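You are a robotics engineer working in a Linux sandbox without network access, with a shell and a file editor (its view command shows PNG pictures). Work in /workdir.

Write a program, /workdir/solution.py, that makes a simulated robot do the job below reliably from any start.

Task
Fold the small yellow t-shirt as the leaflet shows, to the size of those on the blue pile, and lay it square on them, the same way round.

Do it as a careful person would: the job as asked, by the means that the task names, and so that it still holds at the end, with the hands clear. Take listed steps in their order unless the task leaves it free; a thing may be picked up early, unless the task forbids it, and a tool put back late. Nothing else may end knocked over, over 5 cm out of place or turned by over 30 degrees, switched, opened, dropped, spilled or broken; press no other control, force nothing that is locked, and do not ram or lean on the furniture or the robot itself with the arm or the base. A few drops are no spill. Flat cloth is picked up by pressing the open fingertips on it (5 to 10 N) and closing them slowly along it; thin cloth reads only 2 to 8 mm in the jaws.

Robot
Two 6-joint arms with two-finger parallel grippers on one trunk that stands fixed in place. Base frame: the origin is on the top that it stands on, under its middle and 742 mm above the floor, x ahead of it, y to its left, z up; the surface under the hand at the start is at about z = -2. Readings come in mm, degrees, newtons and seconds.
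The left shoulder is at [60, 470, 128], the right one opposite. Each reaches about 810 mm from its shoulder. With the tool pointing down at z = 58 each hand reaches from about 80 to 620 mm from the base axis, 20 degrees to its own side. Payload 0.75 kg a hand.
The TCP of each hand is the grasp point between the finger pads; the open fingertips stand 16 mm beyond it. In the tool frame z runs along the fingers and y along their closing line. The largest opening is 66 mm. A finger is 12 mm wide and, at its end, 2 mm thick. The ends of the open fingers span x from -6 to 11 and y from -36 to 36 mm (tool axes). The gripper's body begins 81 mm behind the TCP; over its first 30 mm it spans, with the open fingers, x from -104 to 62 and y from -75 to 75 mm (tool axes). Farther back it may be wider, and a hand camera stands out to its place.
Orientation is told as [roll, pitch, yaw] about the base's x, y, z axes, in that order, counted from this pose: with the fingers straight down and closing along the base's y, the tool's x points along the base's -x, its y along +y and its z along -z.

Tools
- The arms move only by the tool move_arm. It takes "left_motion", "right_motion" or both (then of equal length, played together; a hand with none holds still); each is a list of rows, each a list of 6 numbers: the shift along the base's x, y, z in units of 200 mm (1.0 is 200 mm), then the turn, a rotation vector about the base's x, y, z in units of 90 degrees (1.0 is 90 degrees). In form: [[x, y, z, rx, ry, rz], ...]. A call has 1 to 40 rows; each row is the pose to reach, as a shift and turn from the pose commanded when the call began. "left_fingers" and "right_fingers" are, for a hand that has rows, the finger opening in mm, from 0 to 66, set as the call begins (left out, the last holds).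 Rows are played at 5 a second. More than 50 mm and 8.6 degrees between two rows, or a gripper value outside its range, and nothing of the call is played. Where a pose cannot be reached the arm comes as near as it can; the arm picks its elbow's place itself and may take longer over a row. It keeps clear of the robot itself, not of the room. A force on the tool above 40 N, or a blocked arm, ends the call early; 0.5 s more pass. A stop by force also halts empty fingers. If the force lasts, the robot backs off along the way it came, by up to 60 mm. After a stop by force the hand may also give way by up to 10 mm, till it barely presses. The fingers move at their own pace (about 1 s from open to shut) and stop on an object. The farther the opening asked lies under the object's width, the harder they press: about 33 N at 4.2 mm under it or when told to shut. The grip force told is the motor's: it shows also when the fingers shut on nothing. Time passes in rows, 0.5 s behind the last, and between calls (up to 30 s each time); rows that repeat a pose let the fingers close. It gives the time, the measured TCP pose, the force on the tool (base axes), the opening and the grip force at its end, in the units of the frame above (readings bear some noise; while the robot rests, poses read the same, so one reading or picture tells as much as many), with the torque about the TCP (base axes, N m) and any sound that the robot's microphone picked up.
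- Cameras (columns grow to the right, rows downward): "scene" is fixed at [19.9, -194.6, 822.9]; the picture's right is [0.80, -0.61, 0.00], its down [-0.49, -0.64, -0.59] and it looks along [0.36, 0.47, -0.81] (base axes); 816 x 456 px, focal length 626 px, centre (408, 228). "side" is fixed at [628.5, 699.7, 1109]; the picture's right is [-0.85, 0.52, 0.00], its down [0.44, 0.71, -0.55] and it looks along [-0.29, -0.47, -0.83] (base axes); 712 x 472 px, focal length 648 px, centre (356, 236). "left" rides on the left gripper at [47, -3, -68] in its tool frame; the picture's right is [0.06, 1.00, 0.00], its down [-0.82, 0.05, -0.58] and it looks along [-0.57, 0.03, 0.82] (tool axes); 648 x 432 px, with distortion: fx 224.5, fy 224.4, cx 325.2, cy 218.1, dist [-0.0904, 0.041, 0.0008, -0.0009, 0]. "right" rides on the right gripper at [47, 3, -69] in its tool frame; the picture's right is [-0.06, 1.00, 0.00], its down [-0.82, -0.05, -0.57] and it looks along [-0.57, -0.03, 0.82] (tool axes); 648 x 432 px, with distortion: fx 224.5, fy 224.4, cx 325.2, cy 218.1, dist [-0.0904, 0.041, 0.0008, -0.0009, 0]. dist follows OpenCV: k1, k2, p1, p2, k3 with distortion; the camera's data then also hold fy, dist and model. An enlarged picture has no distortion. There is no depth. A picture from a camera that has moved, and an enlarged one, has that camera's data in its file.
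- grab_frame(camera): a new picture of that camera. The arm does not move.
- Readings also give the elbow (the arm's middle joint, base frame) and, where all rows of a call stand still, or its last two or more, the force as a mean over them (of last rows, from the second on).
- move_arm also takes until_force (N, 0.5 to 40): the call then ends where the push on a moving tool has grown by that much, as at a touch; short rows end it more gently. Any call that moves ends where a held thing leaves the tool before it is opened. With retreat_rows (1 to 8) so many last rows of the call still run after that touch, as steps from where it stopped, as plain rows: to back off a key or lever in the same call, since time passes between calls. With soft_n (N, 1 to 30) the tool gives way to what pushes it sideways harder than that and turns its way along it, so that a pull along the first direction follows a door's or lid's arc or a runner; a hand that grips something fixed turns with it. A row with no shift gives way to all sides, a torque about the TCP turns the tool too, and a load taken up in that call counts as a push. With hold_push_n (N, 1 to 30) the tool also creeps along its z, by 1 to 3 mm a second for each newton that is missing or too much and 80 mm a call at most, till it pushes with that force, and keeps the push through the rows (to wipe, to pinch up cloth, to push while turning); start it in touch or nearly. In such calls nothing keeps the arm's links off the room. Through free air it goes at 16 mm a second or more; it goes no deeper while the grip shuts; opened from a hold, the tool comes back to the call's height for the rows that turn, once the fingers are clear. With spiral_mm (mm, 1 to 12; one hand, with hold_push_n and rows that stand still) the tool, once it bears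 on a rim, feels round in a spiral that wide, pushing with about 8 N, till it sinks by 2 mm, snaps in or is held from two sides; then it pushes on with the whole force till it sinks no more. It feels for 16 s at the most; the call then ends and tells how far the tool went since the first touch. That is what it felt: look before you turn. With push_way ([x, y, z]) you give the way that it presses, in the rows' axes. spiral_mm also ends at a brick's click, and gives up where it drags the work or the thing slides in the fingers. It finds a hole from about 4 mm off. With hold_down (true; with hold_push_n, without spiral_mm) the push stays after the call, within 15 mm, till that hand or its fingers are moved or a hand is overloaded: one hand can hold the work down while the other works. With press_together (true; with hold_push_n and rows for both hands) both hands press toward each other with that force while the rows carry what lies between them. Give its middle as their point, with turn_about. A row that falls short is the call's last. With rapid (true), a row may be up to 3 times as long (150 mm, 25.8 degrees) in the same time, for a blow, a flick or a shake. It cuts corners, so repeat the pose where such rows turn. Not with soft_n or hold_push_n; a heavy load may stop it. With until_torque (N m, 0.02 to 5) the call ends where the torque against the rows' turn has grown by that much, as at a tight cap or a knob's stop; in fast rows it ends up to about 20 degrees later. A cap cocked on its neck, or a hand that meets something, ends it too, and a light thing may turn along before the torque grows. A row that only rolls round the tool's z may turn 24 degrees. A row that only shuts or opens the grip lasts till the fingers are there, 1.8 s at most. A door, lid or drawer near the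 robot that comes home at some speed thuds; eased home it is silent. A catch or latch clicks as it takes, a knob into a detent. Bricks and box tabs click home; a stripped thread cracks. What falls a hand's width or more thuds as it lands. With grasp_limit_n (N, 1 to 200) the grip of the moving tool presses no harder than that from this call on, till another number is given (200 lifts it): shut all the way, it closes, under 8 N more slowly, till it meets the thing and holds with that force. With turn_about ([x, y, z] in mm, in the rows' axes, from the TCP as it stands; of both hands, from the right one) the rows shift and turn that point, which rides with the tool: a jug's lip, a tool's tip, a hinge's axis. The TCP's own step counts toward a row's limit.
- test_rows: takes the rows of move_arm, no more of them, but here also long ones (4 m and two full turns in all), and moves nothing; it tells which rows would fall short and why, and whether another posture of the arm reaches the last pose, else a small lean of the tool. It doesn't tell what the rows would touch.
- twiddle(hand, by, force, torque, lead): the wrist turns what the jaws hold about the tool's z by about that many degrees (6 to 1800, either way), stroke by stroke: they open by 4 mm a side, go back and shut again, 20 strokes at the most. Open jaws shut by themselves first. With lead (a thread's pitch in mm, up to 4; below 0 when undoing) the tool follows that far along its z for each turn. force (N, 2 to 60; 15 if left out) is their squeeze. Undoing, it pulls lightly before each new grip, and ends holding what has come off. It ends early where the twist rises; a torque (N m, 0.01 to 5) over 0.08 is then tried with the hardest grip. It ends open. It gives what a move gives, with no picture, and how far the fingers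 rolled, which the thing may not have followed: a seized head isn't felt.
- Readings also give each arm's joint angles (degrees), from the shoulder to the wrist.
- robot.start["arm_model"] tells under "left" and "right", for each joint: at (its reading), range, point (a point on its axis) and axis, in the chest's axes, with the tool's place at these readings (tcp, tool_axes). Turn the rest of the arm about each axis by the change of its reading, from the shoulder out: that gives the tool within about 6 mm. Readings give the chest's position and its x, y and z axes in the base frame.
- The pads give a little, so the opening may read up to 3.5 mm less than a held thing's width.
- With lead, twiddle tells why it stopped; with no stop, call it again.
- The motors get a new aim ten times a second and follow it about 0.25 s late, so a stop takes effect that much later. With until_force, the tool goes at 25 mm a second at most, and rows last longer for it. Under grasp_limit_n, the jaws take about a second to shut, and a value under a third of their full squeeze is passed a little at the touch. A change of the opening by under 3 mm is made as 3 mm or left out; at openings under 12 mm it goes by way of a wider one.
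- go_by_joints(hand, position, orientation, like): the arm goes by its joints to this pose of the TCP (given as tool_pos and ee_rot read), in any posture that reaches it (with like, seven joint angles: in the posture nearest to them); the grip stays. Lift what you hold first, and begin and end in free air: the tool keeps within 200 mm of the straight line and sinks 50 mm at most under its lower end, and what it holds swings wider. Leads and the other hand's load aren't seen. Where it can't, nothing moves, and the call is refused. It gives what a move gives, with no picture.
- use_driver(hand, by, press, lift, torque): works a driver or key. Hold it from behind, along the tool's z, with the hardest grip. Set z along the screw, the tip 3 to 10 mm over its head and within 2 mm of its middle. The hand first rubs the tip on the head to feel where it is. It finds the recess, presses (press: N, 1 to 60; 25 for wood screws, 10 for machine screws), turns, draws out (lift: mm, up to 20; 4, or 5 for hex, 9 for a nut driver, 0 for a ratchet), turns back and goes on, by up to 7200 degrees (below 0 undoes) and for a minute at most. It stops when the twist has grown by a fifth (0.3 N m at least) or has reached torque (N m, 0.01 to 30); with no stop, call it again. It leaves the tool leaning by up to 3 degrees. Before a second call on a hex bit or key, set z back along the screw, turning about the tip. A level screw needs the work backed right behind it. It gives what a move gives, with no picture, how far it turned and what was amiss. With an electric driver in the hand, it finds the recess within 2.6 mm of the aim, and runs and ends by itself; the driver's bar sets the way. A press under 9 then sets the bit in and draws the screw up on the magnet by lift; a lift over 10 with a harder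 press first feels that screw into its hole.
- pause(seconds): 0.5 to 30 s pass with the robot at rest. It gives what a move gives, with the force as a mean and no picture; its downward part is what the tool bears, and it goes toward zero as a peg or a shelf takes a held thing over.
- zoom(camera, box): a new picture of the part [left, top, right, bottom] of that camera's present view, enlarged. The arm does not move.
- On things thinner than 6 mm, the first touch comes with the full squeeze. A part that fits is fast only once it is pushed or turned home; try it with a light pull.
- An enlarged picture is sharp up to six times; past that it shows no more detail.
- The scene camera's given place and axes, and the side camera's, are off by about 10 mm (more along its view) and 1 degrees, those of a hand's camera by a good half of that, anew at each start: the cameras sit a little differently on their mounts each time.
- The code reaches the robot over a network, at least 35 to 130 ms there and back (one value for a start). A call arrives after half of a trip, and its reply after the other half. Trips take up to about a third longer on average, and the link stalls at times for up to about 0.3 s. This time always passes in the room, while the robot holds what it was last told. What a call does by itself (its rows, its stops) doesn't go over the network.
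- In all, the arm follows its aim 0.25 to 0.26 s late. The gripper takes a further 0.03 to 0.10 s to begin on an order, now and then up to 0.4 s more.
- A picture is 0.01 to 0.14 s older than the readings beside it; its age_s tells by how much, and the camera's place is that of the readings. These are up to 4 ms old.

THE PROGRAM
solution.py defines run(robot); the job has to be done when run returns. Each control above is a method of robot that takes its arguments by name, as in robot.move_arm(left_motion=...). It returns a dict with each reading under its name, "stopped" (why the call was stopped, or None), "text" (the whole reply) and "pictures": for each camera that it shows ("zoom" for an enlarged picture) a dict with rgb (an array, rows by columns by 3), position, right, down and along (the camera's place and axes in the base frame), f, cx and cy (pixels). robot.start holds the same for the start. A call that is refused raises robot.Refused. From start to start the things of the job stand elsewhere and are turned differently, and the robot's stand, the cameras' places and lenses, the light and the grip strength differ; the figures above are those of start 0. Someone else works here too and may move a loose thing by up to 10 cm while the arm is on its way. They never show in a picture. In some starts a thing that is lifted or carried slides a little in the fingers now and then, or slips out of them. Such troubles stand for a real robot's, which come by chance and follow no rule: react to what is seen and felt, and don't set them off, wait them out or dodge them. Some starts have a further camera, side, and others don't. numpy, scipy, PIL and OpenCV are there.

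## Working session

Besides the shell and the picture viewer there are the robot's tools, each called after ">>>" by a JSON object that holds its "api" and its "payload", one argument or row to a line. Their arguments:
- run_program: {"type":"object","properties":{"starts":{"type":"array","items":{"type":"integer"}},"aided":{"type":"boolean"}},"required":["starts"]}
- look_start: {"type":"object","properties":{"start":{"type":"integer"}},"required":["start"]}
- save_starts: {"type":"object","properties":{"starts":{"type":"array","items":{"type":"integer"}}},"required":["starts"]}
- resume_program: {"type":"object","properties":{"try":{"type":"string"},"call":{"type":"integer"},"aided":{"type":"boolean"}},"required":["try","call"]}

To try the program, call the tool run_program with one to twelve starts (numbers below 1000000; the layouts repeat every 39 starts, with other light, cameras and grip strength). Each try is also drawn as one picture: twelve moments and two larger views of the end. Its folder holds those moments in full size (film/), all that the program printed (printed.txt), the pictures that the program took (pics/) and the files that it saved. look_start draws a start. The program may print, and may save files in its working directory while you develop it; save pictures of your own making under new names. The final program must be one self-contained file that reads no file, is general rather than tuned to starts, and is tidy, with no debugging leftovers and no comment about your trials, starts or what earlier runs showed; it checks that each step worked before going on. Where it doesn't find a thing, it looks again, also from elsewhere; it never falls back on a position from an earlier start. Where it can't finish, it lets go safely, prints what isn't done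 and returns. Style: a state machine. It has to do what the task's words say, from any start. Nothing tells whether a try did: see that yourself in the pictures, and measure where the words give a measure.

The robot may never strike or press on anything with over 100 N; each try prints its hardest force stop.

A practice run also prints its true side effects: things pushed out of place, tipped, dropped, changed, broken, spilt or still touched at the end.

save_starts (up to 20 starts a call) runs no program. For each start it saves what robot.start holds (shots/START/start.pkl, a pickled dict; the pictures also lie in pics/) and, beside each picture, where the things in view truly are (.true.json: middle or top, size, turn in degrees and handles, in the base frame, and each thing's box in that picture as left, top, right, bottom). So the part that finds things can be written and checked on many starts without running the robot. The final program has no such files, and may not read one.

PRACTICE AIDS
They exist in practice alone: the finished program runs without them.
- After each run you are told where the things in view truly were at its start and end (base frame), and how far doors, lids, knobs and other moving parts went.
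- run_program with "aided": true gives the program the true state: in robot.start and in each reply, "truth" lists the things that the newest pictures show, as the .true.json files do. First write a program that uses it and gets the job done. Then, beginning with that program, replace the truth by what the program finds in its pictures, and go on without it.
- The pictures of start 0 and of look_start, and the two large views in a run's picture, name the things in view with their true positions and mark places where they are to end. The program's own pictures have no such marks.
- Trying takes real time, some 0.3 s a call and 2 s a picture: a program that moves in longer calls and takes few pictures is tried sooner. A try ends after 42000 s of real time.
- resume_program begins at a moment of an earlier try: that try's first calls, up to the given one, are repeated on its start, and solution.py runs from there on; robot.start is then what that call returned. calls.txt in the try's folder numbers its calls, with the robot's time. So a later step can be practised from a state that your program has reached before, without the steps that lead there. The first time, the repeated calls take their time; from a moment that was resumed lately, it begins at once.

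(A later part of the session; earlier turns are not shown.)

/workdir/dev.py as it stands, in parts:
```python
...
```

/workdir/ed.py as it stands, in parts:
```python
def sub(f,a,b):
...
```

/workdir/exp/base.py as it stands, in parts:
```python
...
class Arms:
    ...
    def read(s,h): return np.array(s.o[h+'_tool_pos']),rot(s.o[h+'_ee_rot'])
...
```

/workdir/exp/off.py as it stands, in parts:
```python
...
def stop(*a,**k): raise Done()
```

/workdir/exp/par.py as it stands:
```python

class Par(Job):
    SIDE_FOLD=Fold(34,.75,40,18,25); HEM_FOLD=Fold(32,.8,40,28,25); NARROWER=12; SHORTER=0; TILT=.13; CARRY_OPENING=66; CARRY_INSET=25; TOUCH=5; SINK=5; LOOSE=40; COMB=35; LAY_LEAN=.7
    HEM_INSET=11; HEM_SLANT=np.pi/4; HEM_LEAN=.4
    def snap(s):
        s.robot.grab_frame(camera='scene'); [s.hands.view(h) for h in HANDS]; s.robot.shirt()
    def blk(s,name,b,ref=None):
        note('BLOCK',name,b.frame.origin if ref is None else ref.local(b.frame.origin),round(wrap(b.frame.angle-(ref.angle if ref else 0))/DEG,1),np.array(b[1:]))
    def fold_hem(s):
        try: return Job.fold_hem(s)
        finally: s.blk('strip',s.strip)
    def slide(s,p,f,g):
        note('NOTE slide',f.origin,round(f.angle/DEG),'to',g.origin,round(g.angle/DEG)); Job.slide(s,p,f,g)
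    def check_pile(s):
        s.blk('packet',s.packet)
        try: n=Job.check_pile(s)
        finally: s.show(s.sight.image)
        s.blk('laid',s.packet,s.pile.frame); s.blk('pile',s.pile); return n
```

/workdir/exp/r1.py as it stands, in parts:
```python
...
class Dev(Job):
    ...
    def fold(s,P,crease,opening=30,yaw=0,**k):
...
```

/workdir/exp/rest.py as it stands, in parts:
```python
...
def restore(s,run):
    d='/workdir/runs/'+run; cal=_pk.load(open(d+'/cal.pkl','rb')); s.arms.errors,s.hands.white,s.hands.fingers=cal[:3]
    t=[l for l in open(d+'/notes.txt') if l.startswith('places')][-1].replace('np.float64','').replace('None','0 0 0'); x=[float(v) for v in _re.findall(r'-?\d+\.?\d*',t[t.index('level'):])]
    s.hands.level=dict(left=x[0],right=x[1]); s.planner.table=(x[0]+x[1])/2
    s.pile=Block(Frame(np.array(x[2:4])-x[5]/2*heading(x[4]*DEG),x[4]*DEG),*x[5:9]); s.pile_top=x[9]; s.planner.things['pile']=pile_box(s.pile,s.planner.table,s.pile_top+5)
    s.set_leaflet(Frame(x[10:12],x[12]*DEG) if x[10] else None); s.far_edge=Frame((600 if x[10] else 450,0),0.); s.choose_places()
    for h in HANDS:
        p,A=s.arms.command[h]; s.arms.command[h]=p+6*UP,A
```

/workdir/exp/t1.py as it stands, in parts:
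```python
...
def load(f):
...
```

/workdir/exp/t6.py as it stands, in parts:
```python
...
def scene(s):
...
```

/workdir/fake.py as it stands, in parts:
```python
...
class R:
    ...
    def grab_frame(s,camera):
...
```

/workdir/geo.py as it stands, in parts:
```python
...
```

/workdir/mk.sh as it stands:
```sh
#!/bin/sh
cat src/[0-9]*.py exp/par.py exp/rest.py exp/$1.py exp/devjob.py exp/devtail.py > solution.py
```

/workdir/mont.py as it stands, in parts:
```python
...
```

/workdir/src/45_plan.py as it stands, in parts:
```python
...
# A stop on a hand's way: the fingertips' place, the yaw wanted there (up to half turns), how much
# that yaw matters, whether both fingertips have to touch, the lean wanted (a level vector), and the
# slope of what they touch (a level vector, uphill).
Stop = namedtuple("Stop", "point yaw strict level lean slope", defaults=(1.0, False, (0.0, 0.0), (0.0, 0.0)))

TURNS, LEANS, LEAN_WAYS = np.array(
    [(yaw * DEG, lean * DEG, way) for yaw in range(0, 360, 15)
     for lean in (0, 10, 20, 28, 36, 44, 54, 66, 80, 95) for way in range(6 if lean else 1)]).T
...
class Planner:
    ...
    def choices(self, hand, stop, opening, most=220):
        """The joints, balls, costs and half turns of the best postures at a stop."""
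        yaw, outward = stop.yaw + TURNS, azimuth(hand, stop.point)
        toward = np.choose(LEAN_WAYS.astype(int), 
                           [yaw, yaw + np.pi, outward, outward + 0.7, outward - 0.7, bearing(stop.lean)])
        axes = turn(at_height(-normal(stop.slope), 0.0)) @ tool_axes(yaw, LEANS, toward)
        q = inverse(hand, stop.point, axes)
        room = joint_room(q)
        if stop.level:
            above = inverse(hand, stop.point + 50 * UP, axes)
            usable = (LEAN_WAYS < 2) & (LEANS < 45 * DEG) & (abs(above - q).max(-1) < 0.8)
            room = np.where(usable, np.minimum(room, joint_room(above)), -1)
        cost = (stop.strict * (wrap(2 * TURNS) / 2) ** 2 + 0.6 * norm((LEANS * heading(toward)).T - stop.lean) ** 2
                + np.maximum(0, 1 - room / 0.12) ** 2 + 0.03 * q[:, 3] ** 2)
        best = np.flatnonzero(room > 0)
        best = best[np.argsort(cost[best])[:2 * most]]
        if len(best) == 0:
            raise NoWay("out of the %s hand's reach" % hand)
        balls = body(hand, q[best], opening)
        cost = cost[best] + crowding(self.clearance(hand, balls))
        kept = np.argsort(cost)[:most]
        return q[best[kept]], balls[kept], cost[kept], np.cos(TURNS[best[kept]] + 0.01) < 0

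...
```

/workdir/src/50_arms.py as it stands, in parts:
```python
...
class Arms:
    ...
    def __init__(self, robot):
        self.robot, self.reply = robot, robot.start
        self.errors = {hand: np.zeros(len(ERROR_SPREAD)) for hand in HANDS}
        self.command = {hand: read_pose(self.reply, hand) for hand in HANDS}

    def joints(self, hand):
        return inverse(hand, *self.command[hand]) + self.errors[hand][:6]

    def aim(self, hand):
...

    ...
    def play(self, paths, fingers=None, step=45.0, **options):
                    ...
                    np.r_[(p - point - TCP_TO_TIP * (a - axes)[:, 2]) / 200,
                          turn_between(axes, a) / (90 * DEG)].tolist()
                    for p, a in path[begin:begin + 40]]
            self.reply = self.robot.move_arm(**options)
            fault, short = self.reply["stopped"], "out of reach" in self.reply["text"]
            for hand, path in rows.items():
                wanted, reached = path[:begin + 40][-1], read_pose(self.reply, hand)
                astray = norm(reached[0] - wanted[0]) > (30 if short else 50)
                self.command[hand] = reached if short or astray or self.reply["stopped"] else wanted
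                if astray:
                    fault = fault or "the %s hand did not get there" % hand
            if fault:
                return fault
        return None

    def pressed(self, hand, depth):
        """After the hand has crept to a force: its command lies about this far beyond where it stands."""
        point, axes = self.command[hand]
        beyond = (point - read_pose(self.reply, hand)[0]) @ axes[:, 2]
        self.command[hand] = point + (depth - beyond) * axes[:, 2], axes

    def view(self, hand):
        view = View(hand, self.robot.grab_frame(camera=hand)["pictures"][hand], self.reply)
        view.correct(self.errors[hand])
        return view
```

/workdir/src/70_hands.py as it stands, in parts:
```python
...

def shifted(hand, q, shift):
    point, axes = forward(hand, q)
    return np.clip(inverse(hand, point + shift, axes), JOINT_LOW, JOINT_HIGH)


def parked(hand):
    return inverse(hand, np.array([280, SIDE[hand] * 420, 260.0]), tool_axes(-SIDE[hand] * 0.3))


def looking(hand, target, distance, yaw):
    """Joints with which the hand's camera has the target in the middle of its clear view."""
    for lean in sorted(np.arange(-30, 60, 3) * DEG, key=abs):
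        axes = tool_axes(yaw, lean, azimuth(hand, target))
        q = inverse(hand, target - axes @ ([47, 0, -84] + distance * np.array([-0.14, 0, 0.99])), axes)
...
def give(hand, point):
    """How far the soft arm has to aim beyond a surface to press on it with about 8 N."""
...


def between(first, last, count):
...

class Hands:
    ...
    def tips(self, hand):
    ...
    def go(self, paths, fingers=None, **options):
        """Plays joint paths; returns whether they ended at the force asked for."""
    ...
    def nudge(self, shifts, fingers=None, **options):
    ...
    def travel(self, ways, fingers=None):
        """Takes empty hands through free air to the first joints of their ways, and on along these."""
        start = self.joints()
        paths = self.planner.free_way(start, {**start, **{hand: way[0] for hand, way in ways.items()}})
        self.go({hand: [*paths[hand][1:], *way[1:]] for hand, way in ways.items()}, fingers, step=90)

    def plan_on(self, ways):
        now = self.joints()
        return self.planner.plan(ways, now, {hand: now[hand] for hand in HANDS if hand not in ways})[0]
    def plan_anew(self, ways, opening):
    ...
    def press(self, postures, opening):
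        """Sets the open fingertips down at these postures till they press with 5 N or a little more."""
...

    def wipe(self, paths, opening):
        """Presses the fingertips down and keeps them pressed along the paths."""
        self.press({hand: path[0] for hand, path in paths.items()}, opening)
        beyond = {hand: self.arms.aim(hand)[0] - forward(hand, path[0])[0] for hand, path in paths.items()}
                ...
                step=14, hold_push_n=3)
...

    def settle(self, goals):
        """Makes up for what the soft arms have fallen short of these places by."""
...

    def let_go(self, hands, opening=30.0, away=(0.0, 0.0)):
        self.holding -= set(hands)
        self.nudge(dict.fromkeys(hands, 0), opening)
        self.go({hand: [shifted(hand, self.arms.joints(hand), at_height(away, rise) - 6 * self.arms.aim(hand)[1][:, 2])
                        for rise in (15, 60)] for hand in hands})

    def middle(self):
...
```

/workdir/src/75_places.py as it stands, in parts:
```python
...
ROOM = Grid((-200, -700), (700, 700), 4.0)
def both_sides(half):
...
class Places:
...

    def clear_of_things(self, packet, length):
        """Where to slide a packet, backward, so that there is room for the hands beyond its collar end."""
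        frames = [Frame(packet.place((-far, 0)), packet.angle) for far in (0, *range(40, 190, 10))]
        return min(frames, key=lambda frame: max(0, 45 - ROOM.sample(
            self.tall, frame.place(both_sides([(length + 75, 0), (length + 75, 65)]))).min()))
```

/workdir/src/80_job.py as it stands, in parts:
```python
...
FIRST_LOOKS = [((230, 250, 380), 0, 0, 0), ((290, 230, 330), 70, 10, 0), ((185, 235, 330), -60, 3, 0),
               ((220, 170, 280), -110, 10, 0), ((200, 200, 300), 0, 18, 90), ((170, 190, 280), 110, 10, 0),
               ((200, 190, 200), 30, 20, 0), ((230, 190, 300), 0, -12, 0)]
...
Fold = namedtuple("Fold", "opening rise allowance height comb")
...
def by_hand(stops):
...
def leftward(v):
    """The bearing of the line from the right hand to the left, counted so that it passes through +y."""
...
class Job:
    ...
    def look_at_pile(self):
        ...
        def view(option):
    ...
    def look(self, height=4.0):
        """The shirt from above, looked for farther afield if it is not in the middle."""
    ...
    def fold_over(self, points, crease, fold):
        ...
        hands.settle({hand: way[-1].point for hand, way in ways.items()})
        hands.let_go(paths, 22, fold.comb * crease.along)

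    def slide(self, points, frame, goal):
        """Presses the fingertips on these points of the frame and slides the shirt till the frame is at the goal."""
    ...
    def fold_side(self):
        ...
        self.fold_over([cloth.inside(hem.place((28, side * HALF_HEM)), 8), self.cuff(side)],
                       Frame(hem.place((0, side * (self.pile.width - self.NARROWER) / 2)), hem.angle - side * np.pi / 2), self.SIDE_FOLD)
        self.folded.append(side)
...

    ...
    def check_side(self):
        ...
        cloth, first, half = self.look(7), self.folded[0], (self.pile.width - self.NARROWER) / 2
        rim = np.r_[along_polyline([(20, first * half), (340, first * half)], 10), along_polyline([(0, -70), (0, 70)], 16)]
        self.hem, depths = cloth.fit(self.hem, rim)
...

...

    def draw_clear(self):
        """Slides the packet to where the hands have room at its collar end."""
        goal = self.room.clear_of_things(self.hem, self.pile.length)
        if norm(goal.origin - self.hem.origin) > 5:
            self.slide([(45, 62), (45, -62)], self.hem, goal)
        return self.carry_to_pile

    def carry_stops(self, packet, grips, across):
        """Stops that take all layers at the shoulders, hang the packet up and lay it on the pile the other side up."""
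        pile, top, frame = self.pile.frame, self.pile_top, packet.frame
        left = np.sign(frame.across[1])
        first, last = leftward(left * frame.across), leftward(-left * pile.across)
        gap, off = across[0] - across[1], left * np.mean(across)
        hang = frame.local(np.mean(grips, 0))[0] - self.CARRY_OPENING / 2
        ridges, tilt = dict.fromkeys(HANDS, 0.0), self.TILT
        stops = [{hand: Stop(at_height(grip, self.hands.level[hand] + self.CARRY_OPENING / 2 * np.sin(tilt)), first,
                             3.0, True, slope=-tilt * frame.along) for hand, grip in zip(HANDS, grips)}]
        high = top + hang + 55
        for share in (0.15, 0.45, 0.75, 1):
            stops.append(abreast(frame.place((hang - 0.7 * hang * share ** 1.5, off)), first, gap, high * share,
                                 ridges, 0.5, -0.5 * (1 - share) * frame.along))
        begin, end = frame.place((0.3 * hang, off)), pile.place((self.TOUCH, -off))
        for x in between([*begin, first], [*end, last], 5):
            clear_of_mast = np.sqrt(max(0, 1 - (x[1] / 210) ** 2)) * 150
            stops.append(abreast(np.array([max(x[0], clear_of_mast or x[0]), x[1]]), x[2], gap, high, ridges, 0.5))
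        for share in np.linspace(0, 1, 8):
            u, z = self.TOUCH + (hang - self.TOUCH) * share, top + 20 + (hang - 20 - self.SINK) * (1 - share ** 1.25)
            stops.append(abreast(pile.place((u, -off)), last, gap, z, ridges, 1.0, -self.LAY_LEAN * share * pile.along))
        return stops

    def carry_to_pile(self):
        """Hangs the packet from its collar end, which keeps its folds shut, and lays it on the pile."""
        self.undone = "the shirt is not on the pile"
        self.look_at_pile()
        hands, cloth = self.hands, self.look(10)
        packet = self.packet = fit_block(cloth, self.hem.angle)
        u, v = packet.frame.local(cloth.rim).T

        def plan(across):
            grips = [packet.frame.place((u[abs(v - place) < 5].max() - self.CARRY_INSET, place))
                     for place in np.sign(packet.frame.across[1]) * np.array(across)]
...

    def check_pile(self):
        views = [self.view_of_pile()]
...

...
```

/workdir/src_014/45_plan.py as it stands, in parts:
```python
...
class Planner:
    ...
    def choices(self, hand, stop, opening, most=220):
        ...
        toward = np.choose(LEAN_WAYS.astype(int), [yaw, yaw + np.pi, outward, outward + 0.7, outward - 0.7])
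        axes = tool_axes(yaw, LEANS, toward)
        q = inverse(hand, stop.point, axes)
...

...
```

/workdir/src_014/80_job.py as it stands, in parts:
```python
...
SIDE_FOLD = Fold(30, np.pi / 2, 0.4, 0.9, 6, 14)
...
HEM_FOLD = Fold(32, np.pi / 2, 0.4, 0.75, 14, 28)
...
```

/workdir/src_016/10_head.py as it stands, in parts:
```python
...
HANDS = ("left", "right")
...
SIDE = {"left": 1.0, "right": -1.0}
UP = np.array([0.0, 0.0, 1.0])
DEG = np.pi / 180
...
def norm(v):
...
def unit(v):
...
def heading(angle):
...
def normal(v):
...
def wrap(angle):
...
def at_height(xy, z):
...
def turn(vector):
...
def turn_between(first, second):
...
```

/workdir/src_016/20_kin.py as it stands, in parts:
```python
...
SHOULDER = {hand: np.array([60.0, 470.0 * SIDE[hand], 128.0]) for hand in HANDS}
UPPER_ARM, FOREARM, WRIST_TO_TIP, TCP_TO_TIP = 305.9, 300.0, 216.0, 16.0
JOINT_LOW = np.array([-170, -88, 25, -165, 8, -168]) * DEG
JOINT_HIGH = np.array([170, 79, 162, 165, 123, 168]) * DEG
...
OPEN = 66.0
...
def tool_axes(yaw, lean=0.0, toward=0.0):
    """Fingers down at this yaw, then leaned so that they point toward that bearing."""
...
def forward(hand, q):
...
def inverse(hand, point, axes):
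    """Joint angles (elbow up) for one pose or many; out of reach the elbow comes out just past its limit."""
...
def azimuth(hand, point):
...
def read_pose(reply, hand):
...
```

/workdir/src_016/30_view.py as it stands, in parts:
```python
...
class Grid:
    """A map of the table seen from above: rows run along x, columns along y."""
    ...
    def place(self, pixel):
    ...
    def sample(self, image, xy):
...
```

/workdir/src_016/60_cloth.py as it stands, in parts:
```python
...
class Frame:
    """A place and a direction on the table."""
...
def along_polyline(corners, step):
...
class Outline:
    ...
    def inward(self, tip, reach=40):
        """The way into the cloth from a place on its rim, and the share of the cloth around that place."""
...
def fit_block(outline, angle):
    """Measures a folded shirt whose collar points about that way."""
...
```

View /workdir/v/a.png

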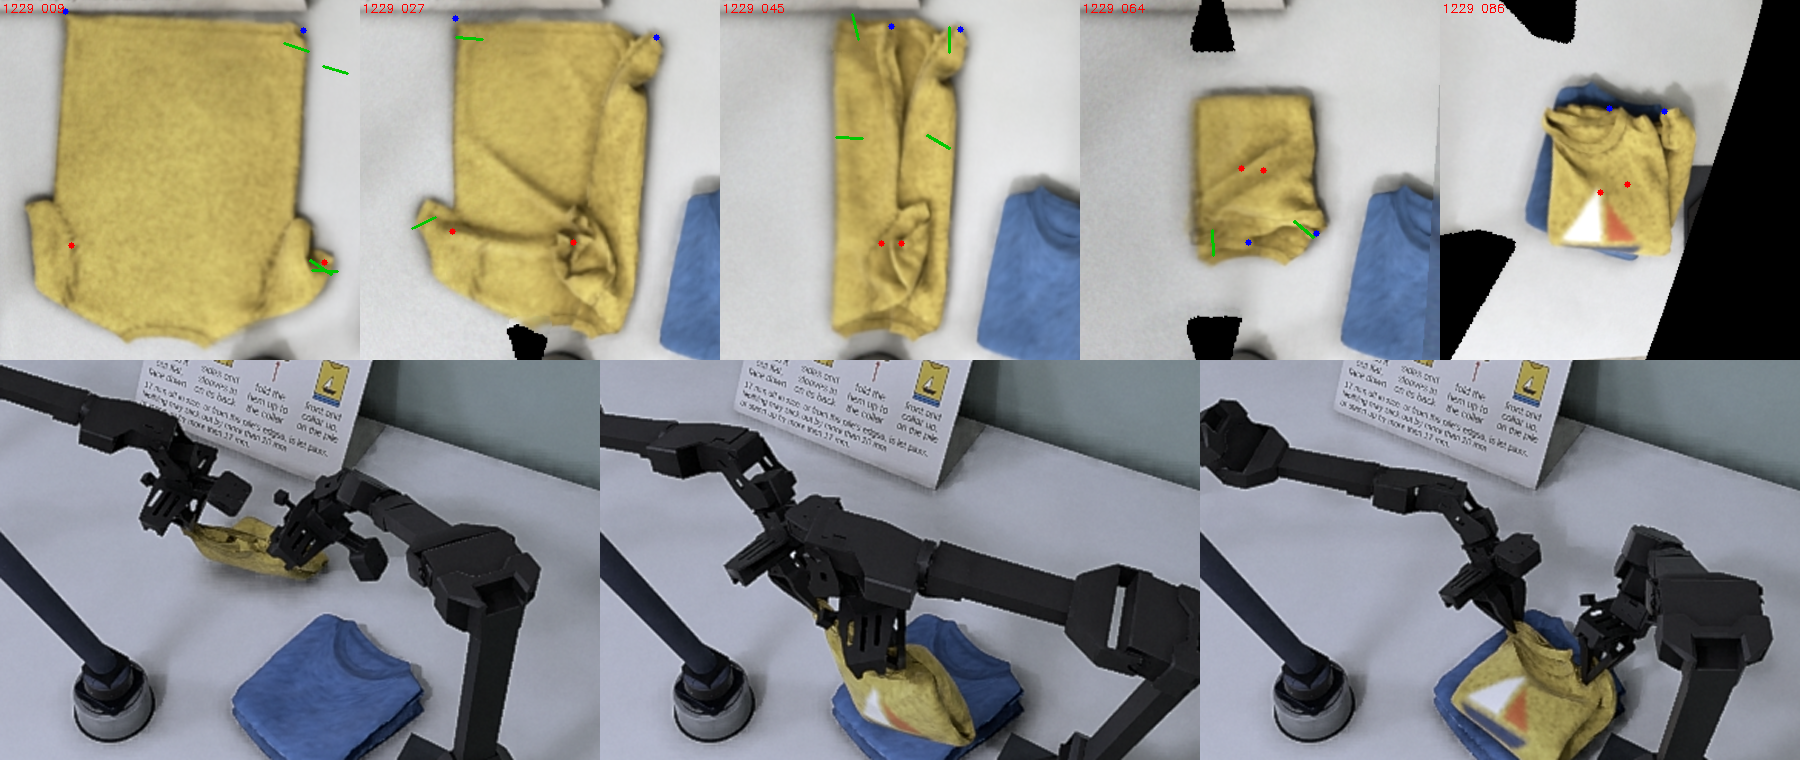

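```bash
cd /workdir; ls runs/017_start1229/film; python3 - <<'E'
import cv2,numpy as np,glob
d='runs/017_start1229/'
ims=[cv2.imread(d+f) for f in ('c072_left.png','c073_right.png','c081_left.png','c082_right.png')]
a=cv2.resize(cv2.imread(d+'c086_right.png')[20:220,170:470],(648,432),interpolation=cv2.INTER_CUBIC)
f=sorted(glob.glob(d+'film/*'))[-1]; b=cv2.imread(f); print(f,b.shape)
cv2.imwrite('v/a.png',np.vstack([np.hstack(ims[:3]),np.hstack([ims[3],a,cv2.resize(b,(648,432))])]))
E
```

```text
00_0s.png
01_22s.png
02_42s.png
03_64s.png
04_86s.png
05_103s.png
06_130s.png
07_157s.png
08_185s.png
09_219s.png
10_245s.png
11_261s.png
runs/017_start1229/film/11_261s.png (400, 640, 3)
```

View /workdir/v/a.png

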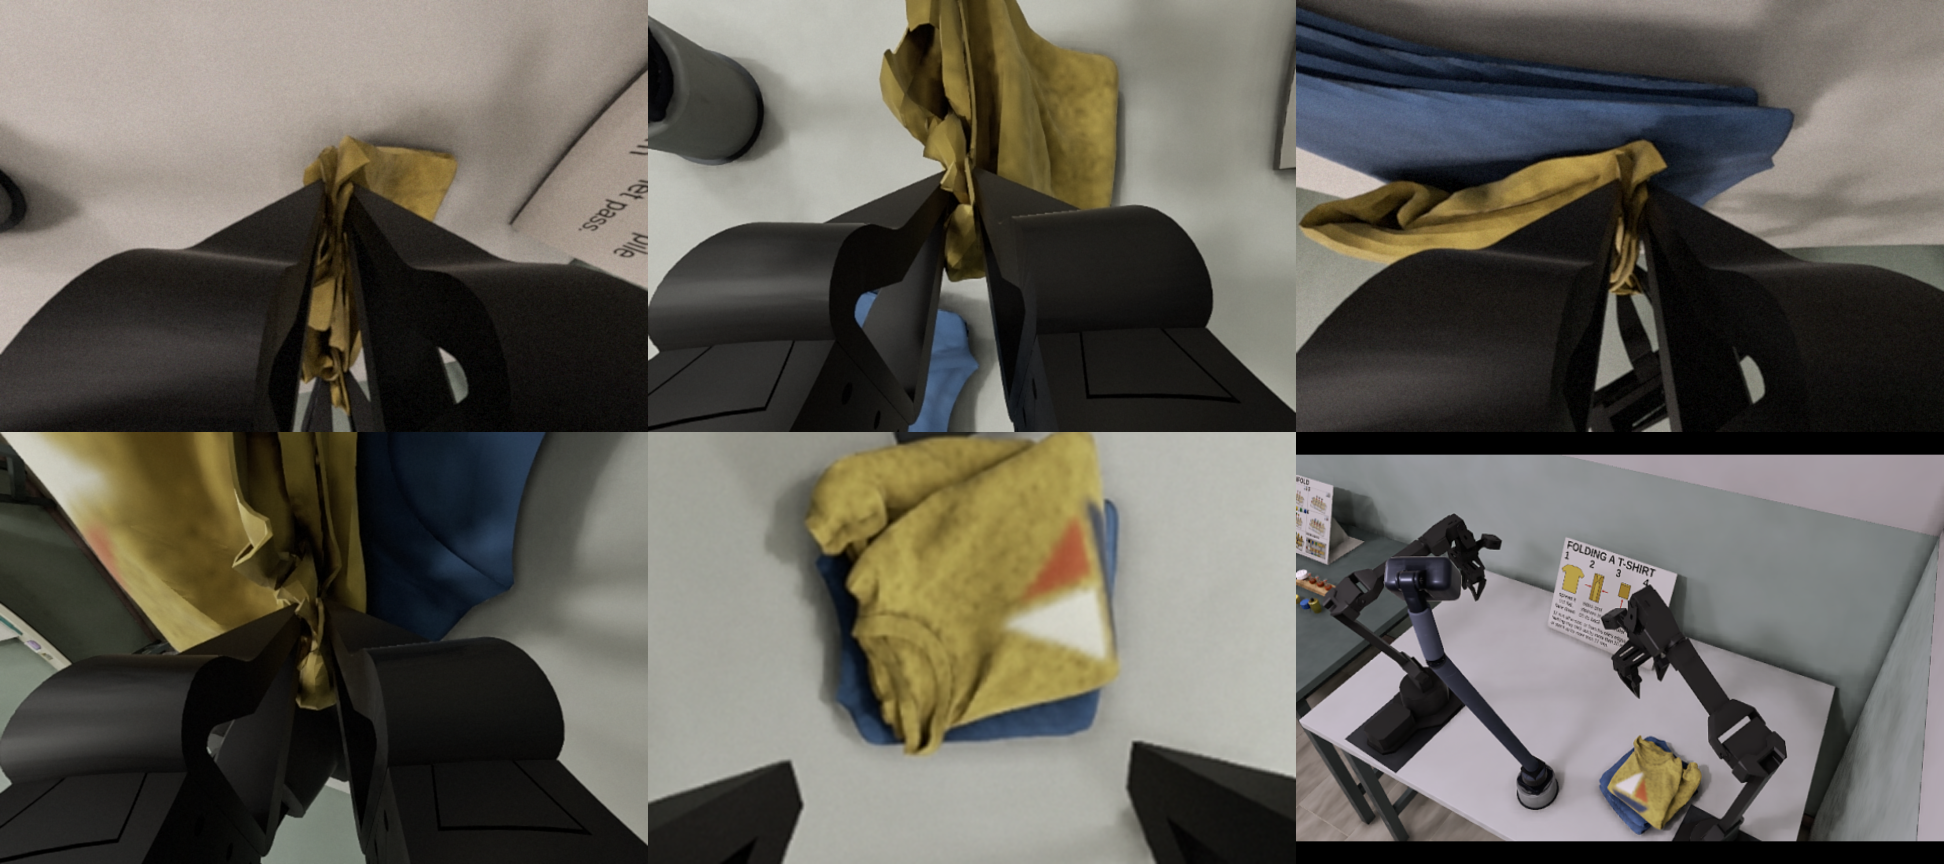

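```bash
cd /workdir; cat exp/lag.py; cat > exp/lag2.py <<'E'
exec(open('/workdir/dev.py').read())
rows=[]
for d in sorted(glob.glob('runs/016_*')):
    L=pickle.load(open(d+'/log.pkl','rb')); s=int(d.split('start')[-1])
    mv=[(kw,o) for n,kw,o in L if n=='move_arm']
    cmd={}
    # command after the first call = first look
    for h in HANDS:
        pt,yaw,lean,tw=FIRST_LOOKS[0]; place=np.multiply(pt,[1,SIDE[h],1]); ow=azimuth(h,place); cmd[h]=(place*1.,tool_axes(ow,0,ow))
    for k,(kw,o) in enumerate(mv[1:],1):
        for h in HANDS:
            if h+'_motion' not in kw: continue
            p,A=cmd[h]; Q=[inverse(h,p,A)]
            for r in np.array(kw[h+'_motion']):
                B=turn(r[3:]*np.pi/2)@A; P=p+200*r[:3]+TCP_TO_TIP*(B-A)[:,2]; Q.append(inverse(h,P,B))
            Q=np.array(Q); R=read_pose(o,h); cmd[h]=(P,B)
            if o['stopped'] or 'out of reach' in o['text']: cmd[h]=R; continue
            if 'hold_push_n' in kw:
                cmd[h]=(P+(give(h,R[0])*(1 if kw['hold_push_n']==5 else .7)-(P-R[0])@B[:,2])*B[:,2],B); continue
            if R[0][2]<25: continue
            q=inverse(h,*R); rows.append((s,k,h,Q,q,P,R[0],o[h+'_gripper_width']))
pickle.dump(rows,open('/tmp/lag.pkl','wb'))
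def play(x,w):
    y=x[0]
    for v in x: y=np.clip(y,v-w,v+w)
    return (x[-1]-y)/w
for name,sel in (('early',lambda r:r[1]<11),('late',lambda r:r[1]>40)):
  R=[r for r in rows if sel(r)]; print(name,len(R),'pos err',np.mean([r[5]-r[6] for r in R],0),np.std([r[5]-r[6] for r in R],0))
  for j in range(6):
    e=np.array([wrap(r[3][-1,j]-r[4][j]) for r in R])/DEG; x=np.array([play(r[3][:,j],1*DEG) for r in R]); ok=abs(e)<6
    c=np.polyfit(x[ok],e[ok],1); print(j,'std',e[ok].std().round(2),'slope',c[0].round(2),'mean',c[1].round(2),'res',(e[ok]-np.polyval(c,x[ok])).std().round(2))
for s in (1229,1211,1233):
  for h in HANDS: print(s,h,*[np.int_(np.mean([r[5]-r[6] for r in rows if r[0]==s and r[2]==h and a<=r[1]<a+15],0)) for a in range(0,105,15)])
E
python3 exp/lag2.py
```

```text
exec(open('/workdir/dev.py').read())
D=[]
for run in sorted(glob.glob('runs/005_*')):
    L=pickle.load(open(run+'/log.pkl','rb')); s=int(run.split('start')[1])
    cmd=None
    for name,kw,o in L:
        if name!='move_arm': continue
        if cmd is None:
            cmd={}
            for h in HANDS:
                q=np.array([230,250*SIDE[h],380.]); a=bearing(q[:2]-SHOULDER[h][:2]); cmd[h]=(q,tool_axes(a))
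            continue
        if o['stopped'] or 'out of reach' in o['text']: break
        for h in HANDS:
            if h+'_motion' not in kw: continue
            p0,a0=cmd[h]; Q=[inverse(h,p0,a0)]
            for r in np.array(kw[h+'_motion']):
                a=turn(r[3:]*np.pi/2)@a0; p=p0+200*r[:3]+16*(a-a0)[:,2]; Q.append(inverse(h,p,a))
            cmd[h]=(p,a); Q=np.array(Q)
            if p[2]<25 or len(Q)<3: continue
            # backlash state
            st=np.zeros(6)
            for d in np.diff(Q,axis=0): st=np.clip(st+d/DEG,-1.5,1.5)
            D.append(np.r_[st/1.5,(Q[-1]-inverse(h,*read_pose(o,h)))/DEG,Q[-1]/DEG,s,SIDE[h],norm(p[:2]-SHOULDER[h][:2])])
D=np.array(D); print(len(D)); np.set_printoptions(precision=2)
for j in range(6):
    for sg in(-1,1):
        m=D[:,j]*sg>.95; e=D[m,6+j]; print(j,sg,m.sum(),np.percentile(e,[5,25,50,75,95]), 'vs r',np.polyfit(D[m,20]/100,e,1))
for s in np.unique(D[:,18]):
  for sd in(1,-1):
    m=(D[:,18]==s)&(D[:,19]==sd); print(s,sd,np.array([np.median((D[m,6+j]*D[m,j])[abs(D[m,j])>.95]) for j in range(6)]))
early 216 pos err [-0.6  0.1 -2.5] [2.1 2.9 4.5]
0 std 0.69 slope 0.45 mean 0.13 res 0.54
1 std 1.19 slope 0.94 mean -0.5 res 0.73
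2 std 1.1 slope 0.71 mean 0.76 res 0.93
3 std 0.88 slope 0.71 mean -0.11 res 0.79
4 std 1.05 slope 0.52 mean -0.9 res 0.93
5 std 0.68 slope 0.4 mean 0.09 res 0.55
late 1233 pos err [-0.6 -0.4 -2.1] [4.6 4.4 9.4]
0 std 0.72 slope 0.21 mean 0.05 res 0.69
1 std 1.7 slope 1.0 mean -0.68 res 1.43
2 std 1.85 slope 0.41 mean 1.22 res 1.81
3 std 1.12 slope 0.28 mean -0.08 res 1.11
4 std 1.71 slope 0.23 mean -1.56 res 1.69
5 std 1.38 slope 0.23 mean 0.0 res 1.37
1229 left [ 0  1 -1] [0 0 0] [-1  0 -1] [-1  0  2] [-3  1  1] [-1  0  3] [-1  0 -8]
1229 right [-1 -1 -1] [ 0  0 -4] [ -3  -1 -12] [ -2   0 -14] [ 1 -1  0] [ 6  3 -2] [  6   3 -10]
1211 left [0 2 0] [0 0 0] [0 2 1] [0 3 2] [0 1 0] [-1 -1  1] [0 1 1]
1211 right [ 0 -1  0] [-1 -1  0] [0 0 0] [ 0 -2  0] [0 0 0] [3 1 0] [1 0 0]
1233 left [0 1 0] [ 0  1 -2] [-1  0 -1] [-1  0  0] [0 0 0] [ 4 -1 -1] [ 4 -1 -3]
1233 right [-1 -1 -1] [-1  0 -2] [ -2   0 -10] [ 0  0 -1] [ 2  0 -3] [  1   1 -12] [11  7 -3]
```

```bash
cd /workdir; python3 - <<'E'
import pickle
L=pickle.load(open('runs/017_start1229/log.pkl','rb'))
for k in (57,67,68): print(L[k][1] if k>60 else '',L[k][2]['text'][:900],'\n',[x for x in L[k][2] if not x.startswith(('left','right'))])
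E
python3 - <<'E'
exec(open('/workdir/exp/t6.py').read().split("if __name__")[0])
for s in range(39):
    p,l=scene(s)
    print(s,p and (*np.int_(p.frame.place((109,0))).tolist(),round(p.frame.angle/DEG)),l and (*np.int_(l.origin).tolist(),round(l.angle/DEG)),end=' | ')
E
```

```text
 time: 227.4
left_tool_pos: [339.9, 27.2, 27.1]
left_ee_rot: [2.9, 0.0, 178.8]
left_ft_force: [-4.3, 4.3, 4.4]
left_wrist_torque: [-0.05, -0.03, -0.02]
left_gripper_width: 23.1
left_finger_force: 0.1
left_joint angles: [57.1, 38.3, 0.0, 71.1, 1.7, 68.2, -124.8]
left_elbow: [186.2, 274.8, 326.0]
right_tool_pos: [345.0, -82.9, 27.5]
right_ee_rot: [1.9, 30.4, -32.2]
right_ft_force: [-5.4, -3.0, 9.5]
right_wrist_torque: [0.16, -0.03, -0.02]
right_gripper_width: 23.8
right_finger_force: 0.0
right_joint angles: [41.8, 36.0, 0.0, 80.9, 31.2, 73.0, 62.4]
right_elbow: [228.0, -320.0, 336.0]
left joints allow a turn about the tool's z of: [50.0, -300.0]
right joints allow a turn about the tool's z of: [110.0, -230.0]
chest position: [-0.0, 0.0, 127.9]
chest axes: [[1.0, 0.0, 0.0001], [0.0, 1.0, 0.0], [-0.0001, 0.0, 1.0]] 
 ['stopped', 'text', 'time', 'chest position', 'chest axes', 'truth', 'pictures']
{'right_motion': [[0.0005828880172602924, 5.414285031162258e-06, -0.017944528665515495, -0.00022461712230963785, -0.00020394443805938018, -0.00022313176285190795]]} time: 240.3
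left_tool_pos: [192.6, 29.5, 27.1]
left_ee_rot: [9.0, -12.0, -88.4]
left_ft_force: [-0.3, -0.1, 9.2]
left_wrist_torque: [0.09, 0.24, -0.03]
left_gripper_width: 65.7
left_finger_force: 0.3
left_joint angles: [75.9, 21.0, 0.0, 102.8, -9.1, 43.0, -5.6]
left_elbow: [100.1, 311.9, 386.9]
right_tool_pos: [225.0, -88.8, 24.1]
right_ee_rot: [7.4, 31.7, -40.3]
right_ft_force: [-0.1, 0.0, 6.2]
right_wrist_torque: [0.13, -0.05, 0.06]
right_gripper_width: 65.8
right_finger_force: 0.1
right_joint angles: [52.2, 18.2, 0.0, 114.1, 44.7, 47.1, 63.5]
right_elbow: [151.9, -351.0, 393.8]
right joints allow a turn about the tool's z of: [110.0, -240.0]
chest position: [-0.0, 0.0, 127.9]
chest axes: [[1.0, 0.0, 0.0001], [0.0, 1.0, 0.0], [-0.0001, 0.0, 1.0]] 
 ['stopped', 'text', 'time', 'chest position', 'chest axes', 'truth', 'pictures']
{'hold_push_n': 5, 'left_fingers': 0.0, 'right_fingers': 0.0, 'left_motion': [[2.8199664825478977e-16, -5.129230373768223e-16, 1.3322676295501878e-16, -1.812945551747566e-16, -1.3593598978276765e-17, 8.111885506184099e-18]], 'right_motion': [[-2.842170943040401e-16, -4.440892098500626e-18, -4.3520742565306136e-16, 4.844147248373788e-17, -7.773221313824701e-17, 1.537194700664172e-16]]} time: 242.5
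left_tool_pos: [193.4, 29.8, 25.2]
left_ee_rot: [9.2, -11.9, -88.5]
left_ft_force: [-0.3, -0.1, 9.7]
left_wrist_torque: [0.02, -0.09, 0.02]
left_gripper_width: 6.5
left_finger_force: 24.2
left_joint angles: [75.9, 21.2, 0.0, 102.8, -9.4, 42.8, -5.5]
left_elbow: [100.1, 311.0, 385.9]
right_tool_pos: [227.0, -87.1, 25.9]
right_ee_rot: [8.1, 32.0, -40.7]
right_ft_force: [0.0, 5.3, 8.8]
right_wrist_torque: [0.13, -0.11, 0.01]
right_gripper_width: 7.6
right_finger_force: 18.7
right_joint angles: [52.1, 18.0, 0.0, 114.2, 45.4, 46.7, 63.3]
right_elbow: [152.0, -351.9, 395.1]
left joints allow a turn about the tool's z of: [170.0, -180.0]
right joints allow a turn about the tool's z of: [110.0, -240.0]
chest position: [-0.0, 0.0, 127.9]
chest axes: [[1.0, 0.0, 0.0001], [0.0, 1.0, 0.0], [-0.0001, 0.0, 1.0]] 
 ['stopped', 'text', 'time', 'chest position', 'chest axes', 'truth', 'pictures']
0 (251, -131, -2) (487, 90, -9) | 1 (107, -246, 4) (470, -19, -7) | 2 (212, 209, 172) None | 3 (317, -132, 14) (460, 226, -7) | 4 (123, -211, 7) (400, 28, -12) | 5 (-6, -202, -12) (403, 157, -13) | 6 (263, -234, -7) (518, 109, -11) | 7 (89, -189, 13) (355, 94, -13) | 8 (280, -120, 16) (523, 207, -7) | 9 (193, 184, -156) None | 10 (42, -217, -11) (403, 157, 22) | 11 (206, -255, 10) (518, -93, 16) | 12 (165, -208, -2) (492, 126, 5) | 13 (250, -193, -2) (548, 65, 5) | 14 (159, -246, -17) (441, 35, 14) | 15 (268, -182, -30) (441, 255, 0) | 16 (154, 226, 152) None | 17 (99, 237, -180) None | 18 (120, -227, 21) (507, -21, 12) | 19 (240, -256, -3) (488, -81, 0) | 20 (153, -246, -15) (389, 146, -13) | 21 (263, -245, -9) (462, 94, 4) | 22 (173, -243, -31) (489, 27, -24) | 23 (106, -237, -19) (352, 196, -3) | 24 None None | 25 (67, -225, 20) (434, 68, -10) | 26 (162, -206, 2) (496, 102, -2) | 27 (270, -179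, 10) (424, 55, 11) | 28 (92, -214, -4) (480, 55, -12) | 29 (142, 181, 178) None | 30 (213, -235, -20) (457, -134, 23) | 31 (171, -151, -6) (480, 110, -7) | 32 (107, -200, -9) (477, 29, -18) | 33 (45, -247, 10) (406, 135, 6) | 34 (255, 143, -178) None | 35 (222, -237, -24) (476, -51, 10) | 36 (197, -262, -3) (497, 66, -21) | 37 (272, 250, 168) None | 38 (190, -200, 27) (413, 129, -8) | 
```

```bash
cd /workdir; cp -r src src_017; python3 - <<'E'
from ed import sub
import re
# bookkeeping filter
sub('50','''        self.command = {hand: read_pose(self.reply, hand) for hand in HANDS}
''','''        self.command = {hand: read_pose(self.reply, hand) for hand in HANDS}
        self.doubt = dict.fromkeys(HANDS, 0.2)
''')
sub('50','''                self.command[hand] = reached if short or astray or self.reply["stopped"] else wanted
''','''                self.command[hand] = wanted
                if short or astray or self.reply["stopped"]:
                    self.command[hand], self.doubt[hand] = reached, 2.0
''')
sub('50','''        self.command[hand] = point + (depth - beyond) * axes[:, 2], axes
''','''        self.command[hand] = point + (depth - beyond) * axes[:, 2], axes
        self.doubt[hand] += 0.8

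    def hangs_free(self, hand):
        """In free air the hand stands about where its command is, which tells how far that has crept."""
        point, axes = self.command[hand]
        self.doubt[hand] = share = self.doubt[hand] / (1 + self.doubt[hand])
        self.command[hand] = point + share * (read_pose(self.reply, hand)[0] - point), axes
''')
sub('70','''fingers, step=90)
''','''fingers, step=90)
        for hand in ways:
            self.arms.hangs_free(hand)
''')
sub('70','''    def let_go(self, hands, opening=30.0, away=(0.0, 0.0)):
        self.holding -= set(hands)
        self.nudge(dict.fromkeys(hands, 0), opening)
        self.go({hand: [shifted(hand, self.arms.joints(hand), at_height(away, rise) - 6 * self.arms.aim(hand)[1][:, 2])
                        for rise in (15, 60)] for hand in hands})
''','''    def let_go(self, hands, opening=30.0, stroke=None):
        """Opens, strokes on along the cloth if asked to, and rises."""
        self.holding -= set(hands)
        self.nudge(dict.fromkeys(hands, 0), opening)
        paths = {}
        for hand in hands:
            away = at_height(stroke[hand], 2.0) if stroke else 15 * UP - 6 * self.arms.aim(hand)[1][:, 2]
            paths[hand] = [shifted(hand, self.arms.joints(hand), away + rise * UP) for rise in (0, 50)]
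        self.go(paths)
''')
sub('70','''def shifted(hand, q, shift):
    point, axes = forward(hand, q)
    return np.clip(inverse(hand, point + shift, axes), JOINT_LOW, JOINT_HIGH)
''','''def shifted(hand, q, shift):
    """The joints that move the fingertips by this much; at a joint's limit the tool turns a little."""
    point, axes = forward(hand, q)
    exact = inverse(hand, point + shift, axes)
    if ((exact > JOINT_LOW) & (exact < JOINT_HIGH)).all() and abs(exact - q).max() < 1:
        return exact

    def misfit(x):
        reached, turned = forward(hand, x)
        return np.r_[reached - point - shift, 30 * turn_between(axes, turned), 10 * (x - q)]

    return least_squares(misfit, np.clip(q, JOINT_LOW, JOINT_HIGH), bounds=(JOINT_LOW, JOINT_HIGH), max_nfev=15).x
''')
sub('70','''    def wipe(self''','''    def scoop(self, paths, inward, advance, retreat):
        """Slides the lower fingers under two opposite edges and shuts on all layers; gives the rest of the paths."""
        self.press({hand: path[0] for hand, path in paths.items()}, OPEN)
        goals = {hand: forward(hand, path[0])[0][:2] + advance * inward[hand] for hand, path in paths.items()}
        for ease in (0.4, 0.0):
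            self.nudge({hand: at_height(goals[hand] - self.tips(hand)[:2], ease * give(hand, goals[hand]))
                        for hand in paths}, step=8)
        self.snap()
        self.nudge({hand: at_height(-retreat * inward[hand], -4.0) for hand in paths}, 0, step=5)
        self.nudge(dict.fromkeys(paths, 0))
        self.holding = set(paths)
        return {hand: path[1:] for hand, path in paths.items()}

    def wipe(self''')
sub('80','hands.let_go(paths, 22, fold.comb * crease.along)','hands.let_go(paths, 22, dict.fromkeys(paths, fold.comb * crease.along))')
sub('45','usable = (LEAN_WAYS < 2) & (LEANS < 45 * DEG) &','usable = (LEAN_WAYS < 2) & (LEANS < max(45 * DEG, norm(stop.lean) + 0.01)) &')
sub('45','''        cost = (stop.strict * (wrap(2 * TURNS) / 2) ** 2 + 0.6 * norm((LEANS * heading(toward)).T - stop.lean) ** 2
''','''        cost = (stop.strict * (wrap(2 * TURNS) / 2) ** 2 + stop.firm * norm((LEANS * heading(toward)).T - stop.lean) ** 2
''')
sub('45','''axes = turn(at_height(-normal(stop.slope), 0.0)) @ tool_axes(yaw, LEANS, toward)''','axes = tool_axes(yaw, LEANS, toward)')
sub('45','''the lean wanted (a level vector), and the
# slope of what they touch (a level vector, uphill).
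Stop = namedtuple("Stop", "point yaw strict level lean slope", defaults=(1.0, False, (0.0, 0.0), (0.0, 0.0)))''','''the lean wanted (a level vector), and how
# much that matters.
Stop = namedtuple("Stop", "point yaw strict level lean firm", defaults=(1.0, False, (0.0, 0.0), 0.6))''')
sub('45','(LEANS < max(45 * DEG, norm(stop.lean) + 0.01))','(LEANS < 45 * DEG)')
s=open('src/80_job.py').read()
a=s.index('    def draw_clear'); b=s.index('    def check_pile')
s=s[:a]+'''    def draw_clear(self):
        """Slides the packet to where the hands have room at both its sides."""
        goal = self.room.clear_of_things(self.hem, self.pile.length)
        if norm(goal.origin - self.hem.origin) > 5:
            self.slide([(70, 58), (70, -58)], self.hem, goal)
        return self.carry_to_pile

    def carry_stops(self, packet, hang):
        """Stops that take the packet by its sides, this far from its fold, turn it over and lay it on the pile."""
        pile, top, frame, table = self.pile.frame, self.pile_top, packet.frame, self.planner.table
        left = np.sign(frame.across[1])
        first, last = leftward(left * frame.across), leftward(-left * pile.across)
        gap, high = packet.width - 2 * self.BITE, top + hang + 30

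        def pair(middle, across, z, roll, tilt, gap=gap, firm=1.0):
            return {hand: Stop(at_height(middle + SIDE[hand] * gap / 2 * heading(across), z),
                               across + np.pi / 2 - left * SIDE[hand] * roll * DEG, 2 * firm, False,
                               -SIDE[hand] * tilt * heading(across), firm) for hand in HANDS}

        stops = [pair(frame.place((hang, 0)), first, table + 35 * np.sin(self.TILT), 0, self.TILT,
                      packet.width + 2 * (self.OUTSIDE - 35 * np.cos(self.TILT)), 8.0)]
        for hand in HANDS:
            stops[0][hand].point[2] += self.hands.level[hand] - table
        for share in (0.25, 0.5, 0.75, 1):
            stops.append(pair(frame.place((hang - 0.7 * hang * share ** 1.5, 0)), first, high * share, 95 * share, self.TILT))
        begin, end = frame.place((0.3 * hang, 0)), pile.place((self.TOUCH, 0))
        for x in between([*begin, first, 95, self.TILT], [*end, last, 120, self.LAY_TILT], 5):
            clear_of_mast = np.sqrt(max(0, 1 - (x[1] / 210) ** 2)) * 150
            stops.append(pair(np.array([max(x[0], clear_of_mast or x[0]), x[1]]), x[2], high, *x[3:]))
        for share in np.linspace(0, 1, 8):
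            u, z = self.TOUCH + (hang - self.TOUCH) * share, top + 18 + (hang - 18 - self.SINK) * (1 - share ** 1.25)
            stops.append(pair(pile.place((u, 0)), last, z, 120 + 60 * share, self.LAY_TILT))
        return stops

    def carry_to_pile(self):
        """Hangs the packet from its collar end, which keeps its folds shut, and lays it on the pile."""
        self.undone = "the shirt is not on the pile"
        self.look_at_pile()
        hands, cloth = self.hands, self.look(10)
        packet = self.packet = fit_block(cloth, self.hem.angle)
        stops = self.carry_stops(packet, packet.length - self.GRIP_BACK)
        paths = hands.plan_anew(by_hand(stops), 30)[0]
        hands.snap = self.snap
        paths = hands.scoop(paths, {hand: unit(stops[0][hand].lean) for hand in HANDS}, self.ADVANCE, self.RETREAT)
        self.snap()
        hands.go({hand: path[:2] for hand, path in paths.items()})
        self.snap()
        hands.go({hand: path[2:9] for hand, path in paths.items()})
        self.snap()
        hands.go({hand: path[9:13] for hand, path in paths.items()}, step=30)
        self.snap()
        hands.go({hand: path[13:] for hand, path in paths.items()}, step=30)
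        hands.settle({hand: stop.point for hand, stop in stops[-1].items()})
        self.snap()
        hands.let_go(HANDS, self.LOOSE, {hand: -self.COMB * unit(stops[-1][hand].lean) for hand in HANDS})
        return self.check_pile

'''+s[b:]
open('src/80_job.py','w').write(s)
s=open('src/75_places.py').read()
a=s.index('    def clear_of_things')
s=s[:a]+'''    def clear_of_things(self, packet, length):
        """Where to slide a packet so that the hands can come at both its sides low over the table."""
        rim = both_sides(along_polyline([(0, 0), (0, 88), (length, 88), (length, 0)], 25))
        grippers = both_sides([(length - 60 + u, v) for u in (-30, 0, 30) for v in (130, 160, 185)])
        wrists = both_sides([(length - 60 + u, v) for u in (-60, 0, 60) for v in (190, 260)])

        def cost(frame):
            room = ROOM.sample(self.tall, np.linspace(packet.place(rim), frame.place(rim), 5)).min(1)
            reach = [norm(frame.place((length - 60, 0)) - SHOULDER[hand][:2]) for hand in HANDS]
            wants = [min(20, room[0]) - room.min(), 20 - room[-1], 45 - ROOM.sample(self.tall, frame.place(grippers)).min(),
                     55 - ROOM.sample(self.hard, frame.place(wrists)).min(), 15 - ROOM.sample(self.low, frame.place(rim)).min(),
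                     (380 - min(reach)) / 3]
            return (np.maximum(wants, 0) ** 2).sum() / 100 + np.sqrt(norm(frame.origin - packet.origin) / 150)

        return min((Frame(packet.origin + shift, packet.angle)
                    for shift in Grid((-192, -192), (200, 200), 12.0).xy.reshape(-1, 2)), key=cost)
'''
open('src/75_places.py','w').write(s)
sub('80','''Frame(hem.place((0, side * (self.pile.width - self.NARROWER) / 2)), hem.angle - side * np.pi / 2), self.SIDE_FOLD)''',
'''Frame(hem.place((0, side * (self.pile.width - self.NARROWER) / 2)), hem.angle - side * (np.pi / 2 - self.TAPER)), self.SIDE_FOLD)''')
sub('80','(340, first * half)','(340, first * (half + 340 * self.TAPER))')
s=open('exp/par.py').read()
s=re.sub(r'    SIDE_FOLD=.*\n','    SIDE_FOLD=Fold(34,.8,40,14,28); HEM_FOLD=Fold(32,.8,40,26,28); NARROWER=26; TAPER=.022; SHORTER=0; TILT=54*DEG; LAY_TILT=.6; BITE=18; OUTSIDE=14; ADVANCE=36; RETREAT=14; GRIP_BACK=60; TOUCH=5; SINK=8; LOOSE=30; COMB=20\n',s)
s=s.replace("s.robot.grab_frame(camera='scene'); [s.hands.view(h) for h in HANDS]","s.robot.grab_frame(camera='scene'); [s.hands.view(h) for h in HANDS if s.HANDSNAP]").replace('HEM_INSET=11;','HANDSNAP=True; HEM_INSET=11;')
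open('exp/par.py','w').write(s)
sub('exp/rest.py','''        p,A=s.arms.command[h]; s.arms.command[h]=p+6*UP,A''','''        p,A=s.arms.command[h]; s.arms.doubt[h]=5.''')
E
./mk.sh r3; ./fk.sh 1229 1216 1221 1212 1211 1171;  grep -h "TROUBLE\|Trace\|slide" /tmp/f_start{1229,1216,1221,1212,1211,1171}/notes.txt | cut -c1-220 | uniq
```

```text
1216: 1216 7 time 273
1229: 1229 20 time 304
1221: 1221 12 time 267
1212: 1212 3 time 264
1211: 1211 2 time 228
1171: 1171 1 time 228
```

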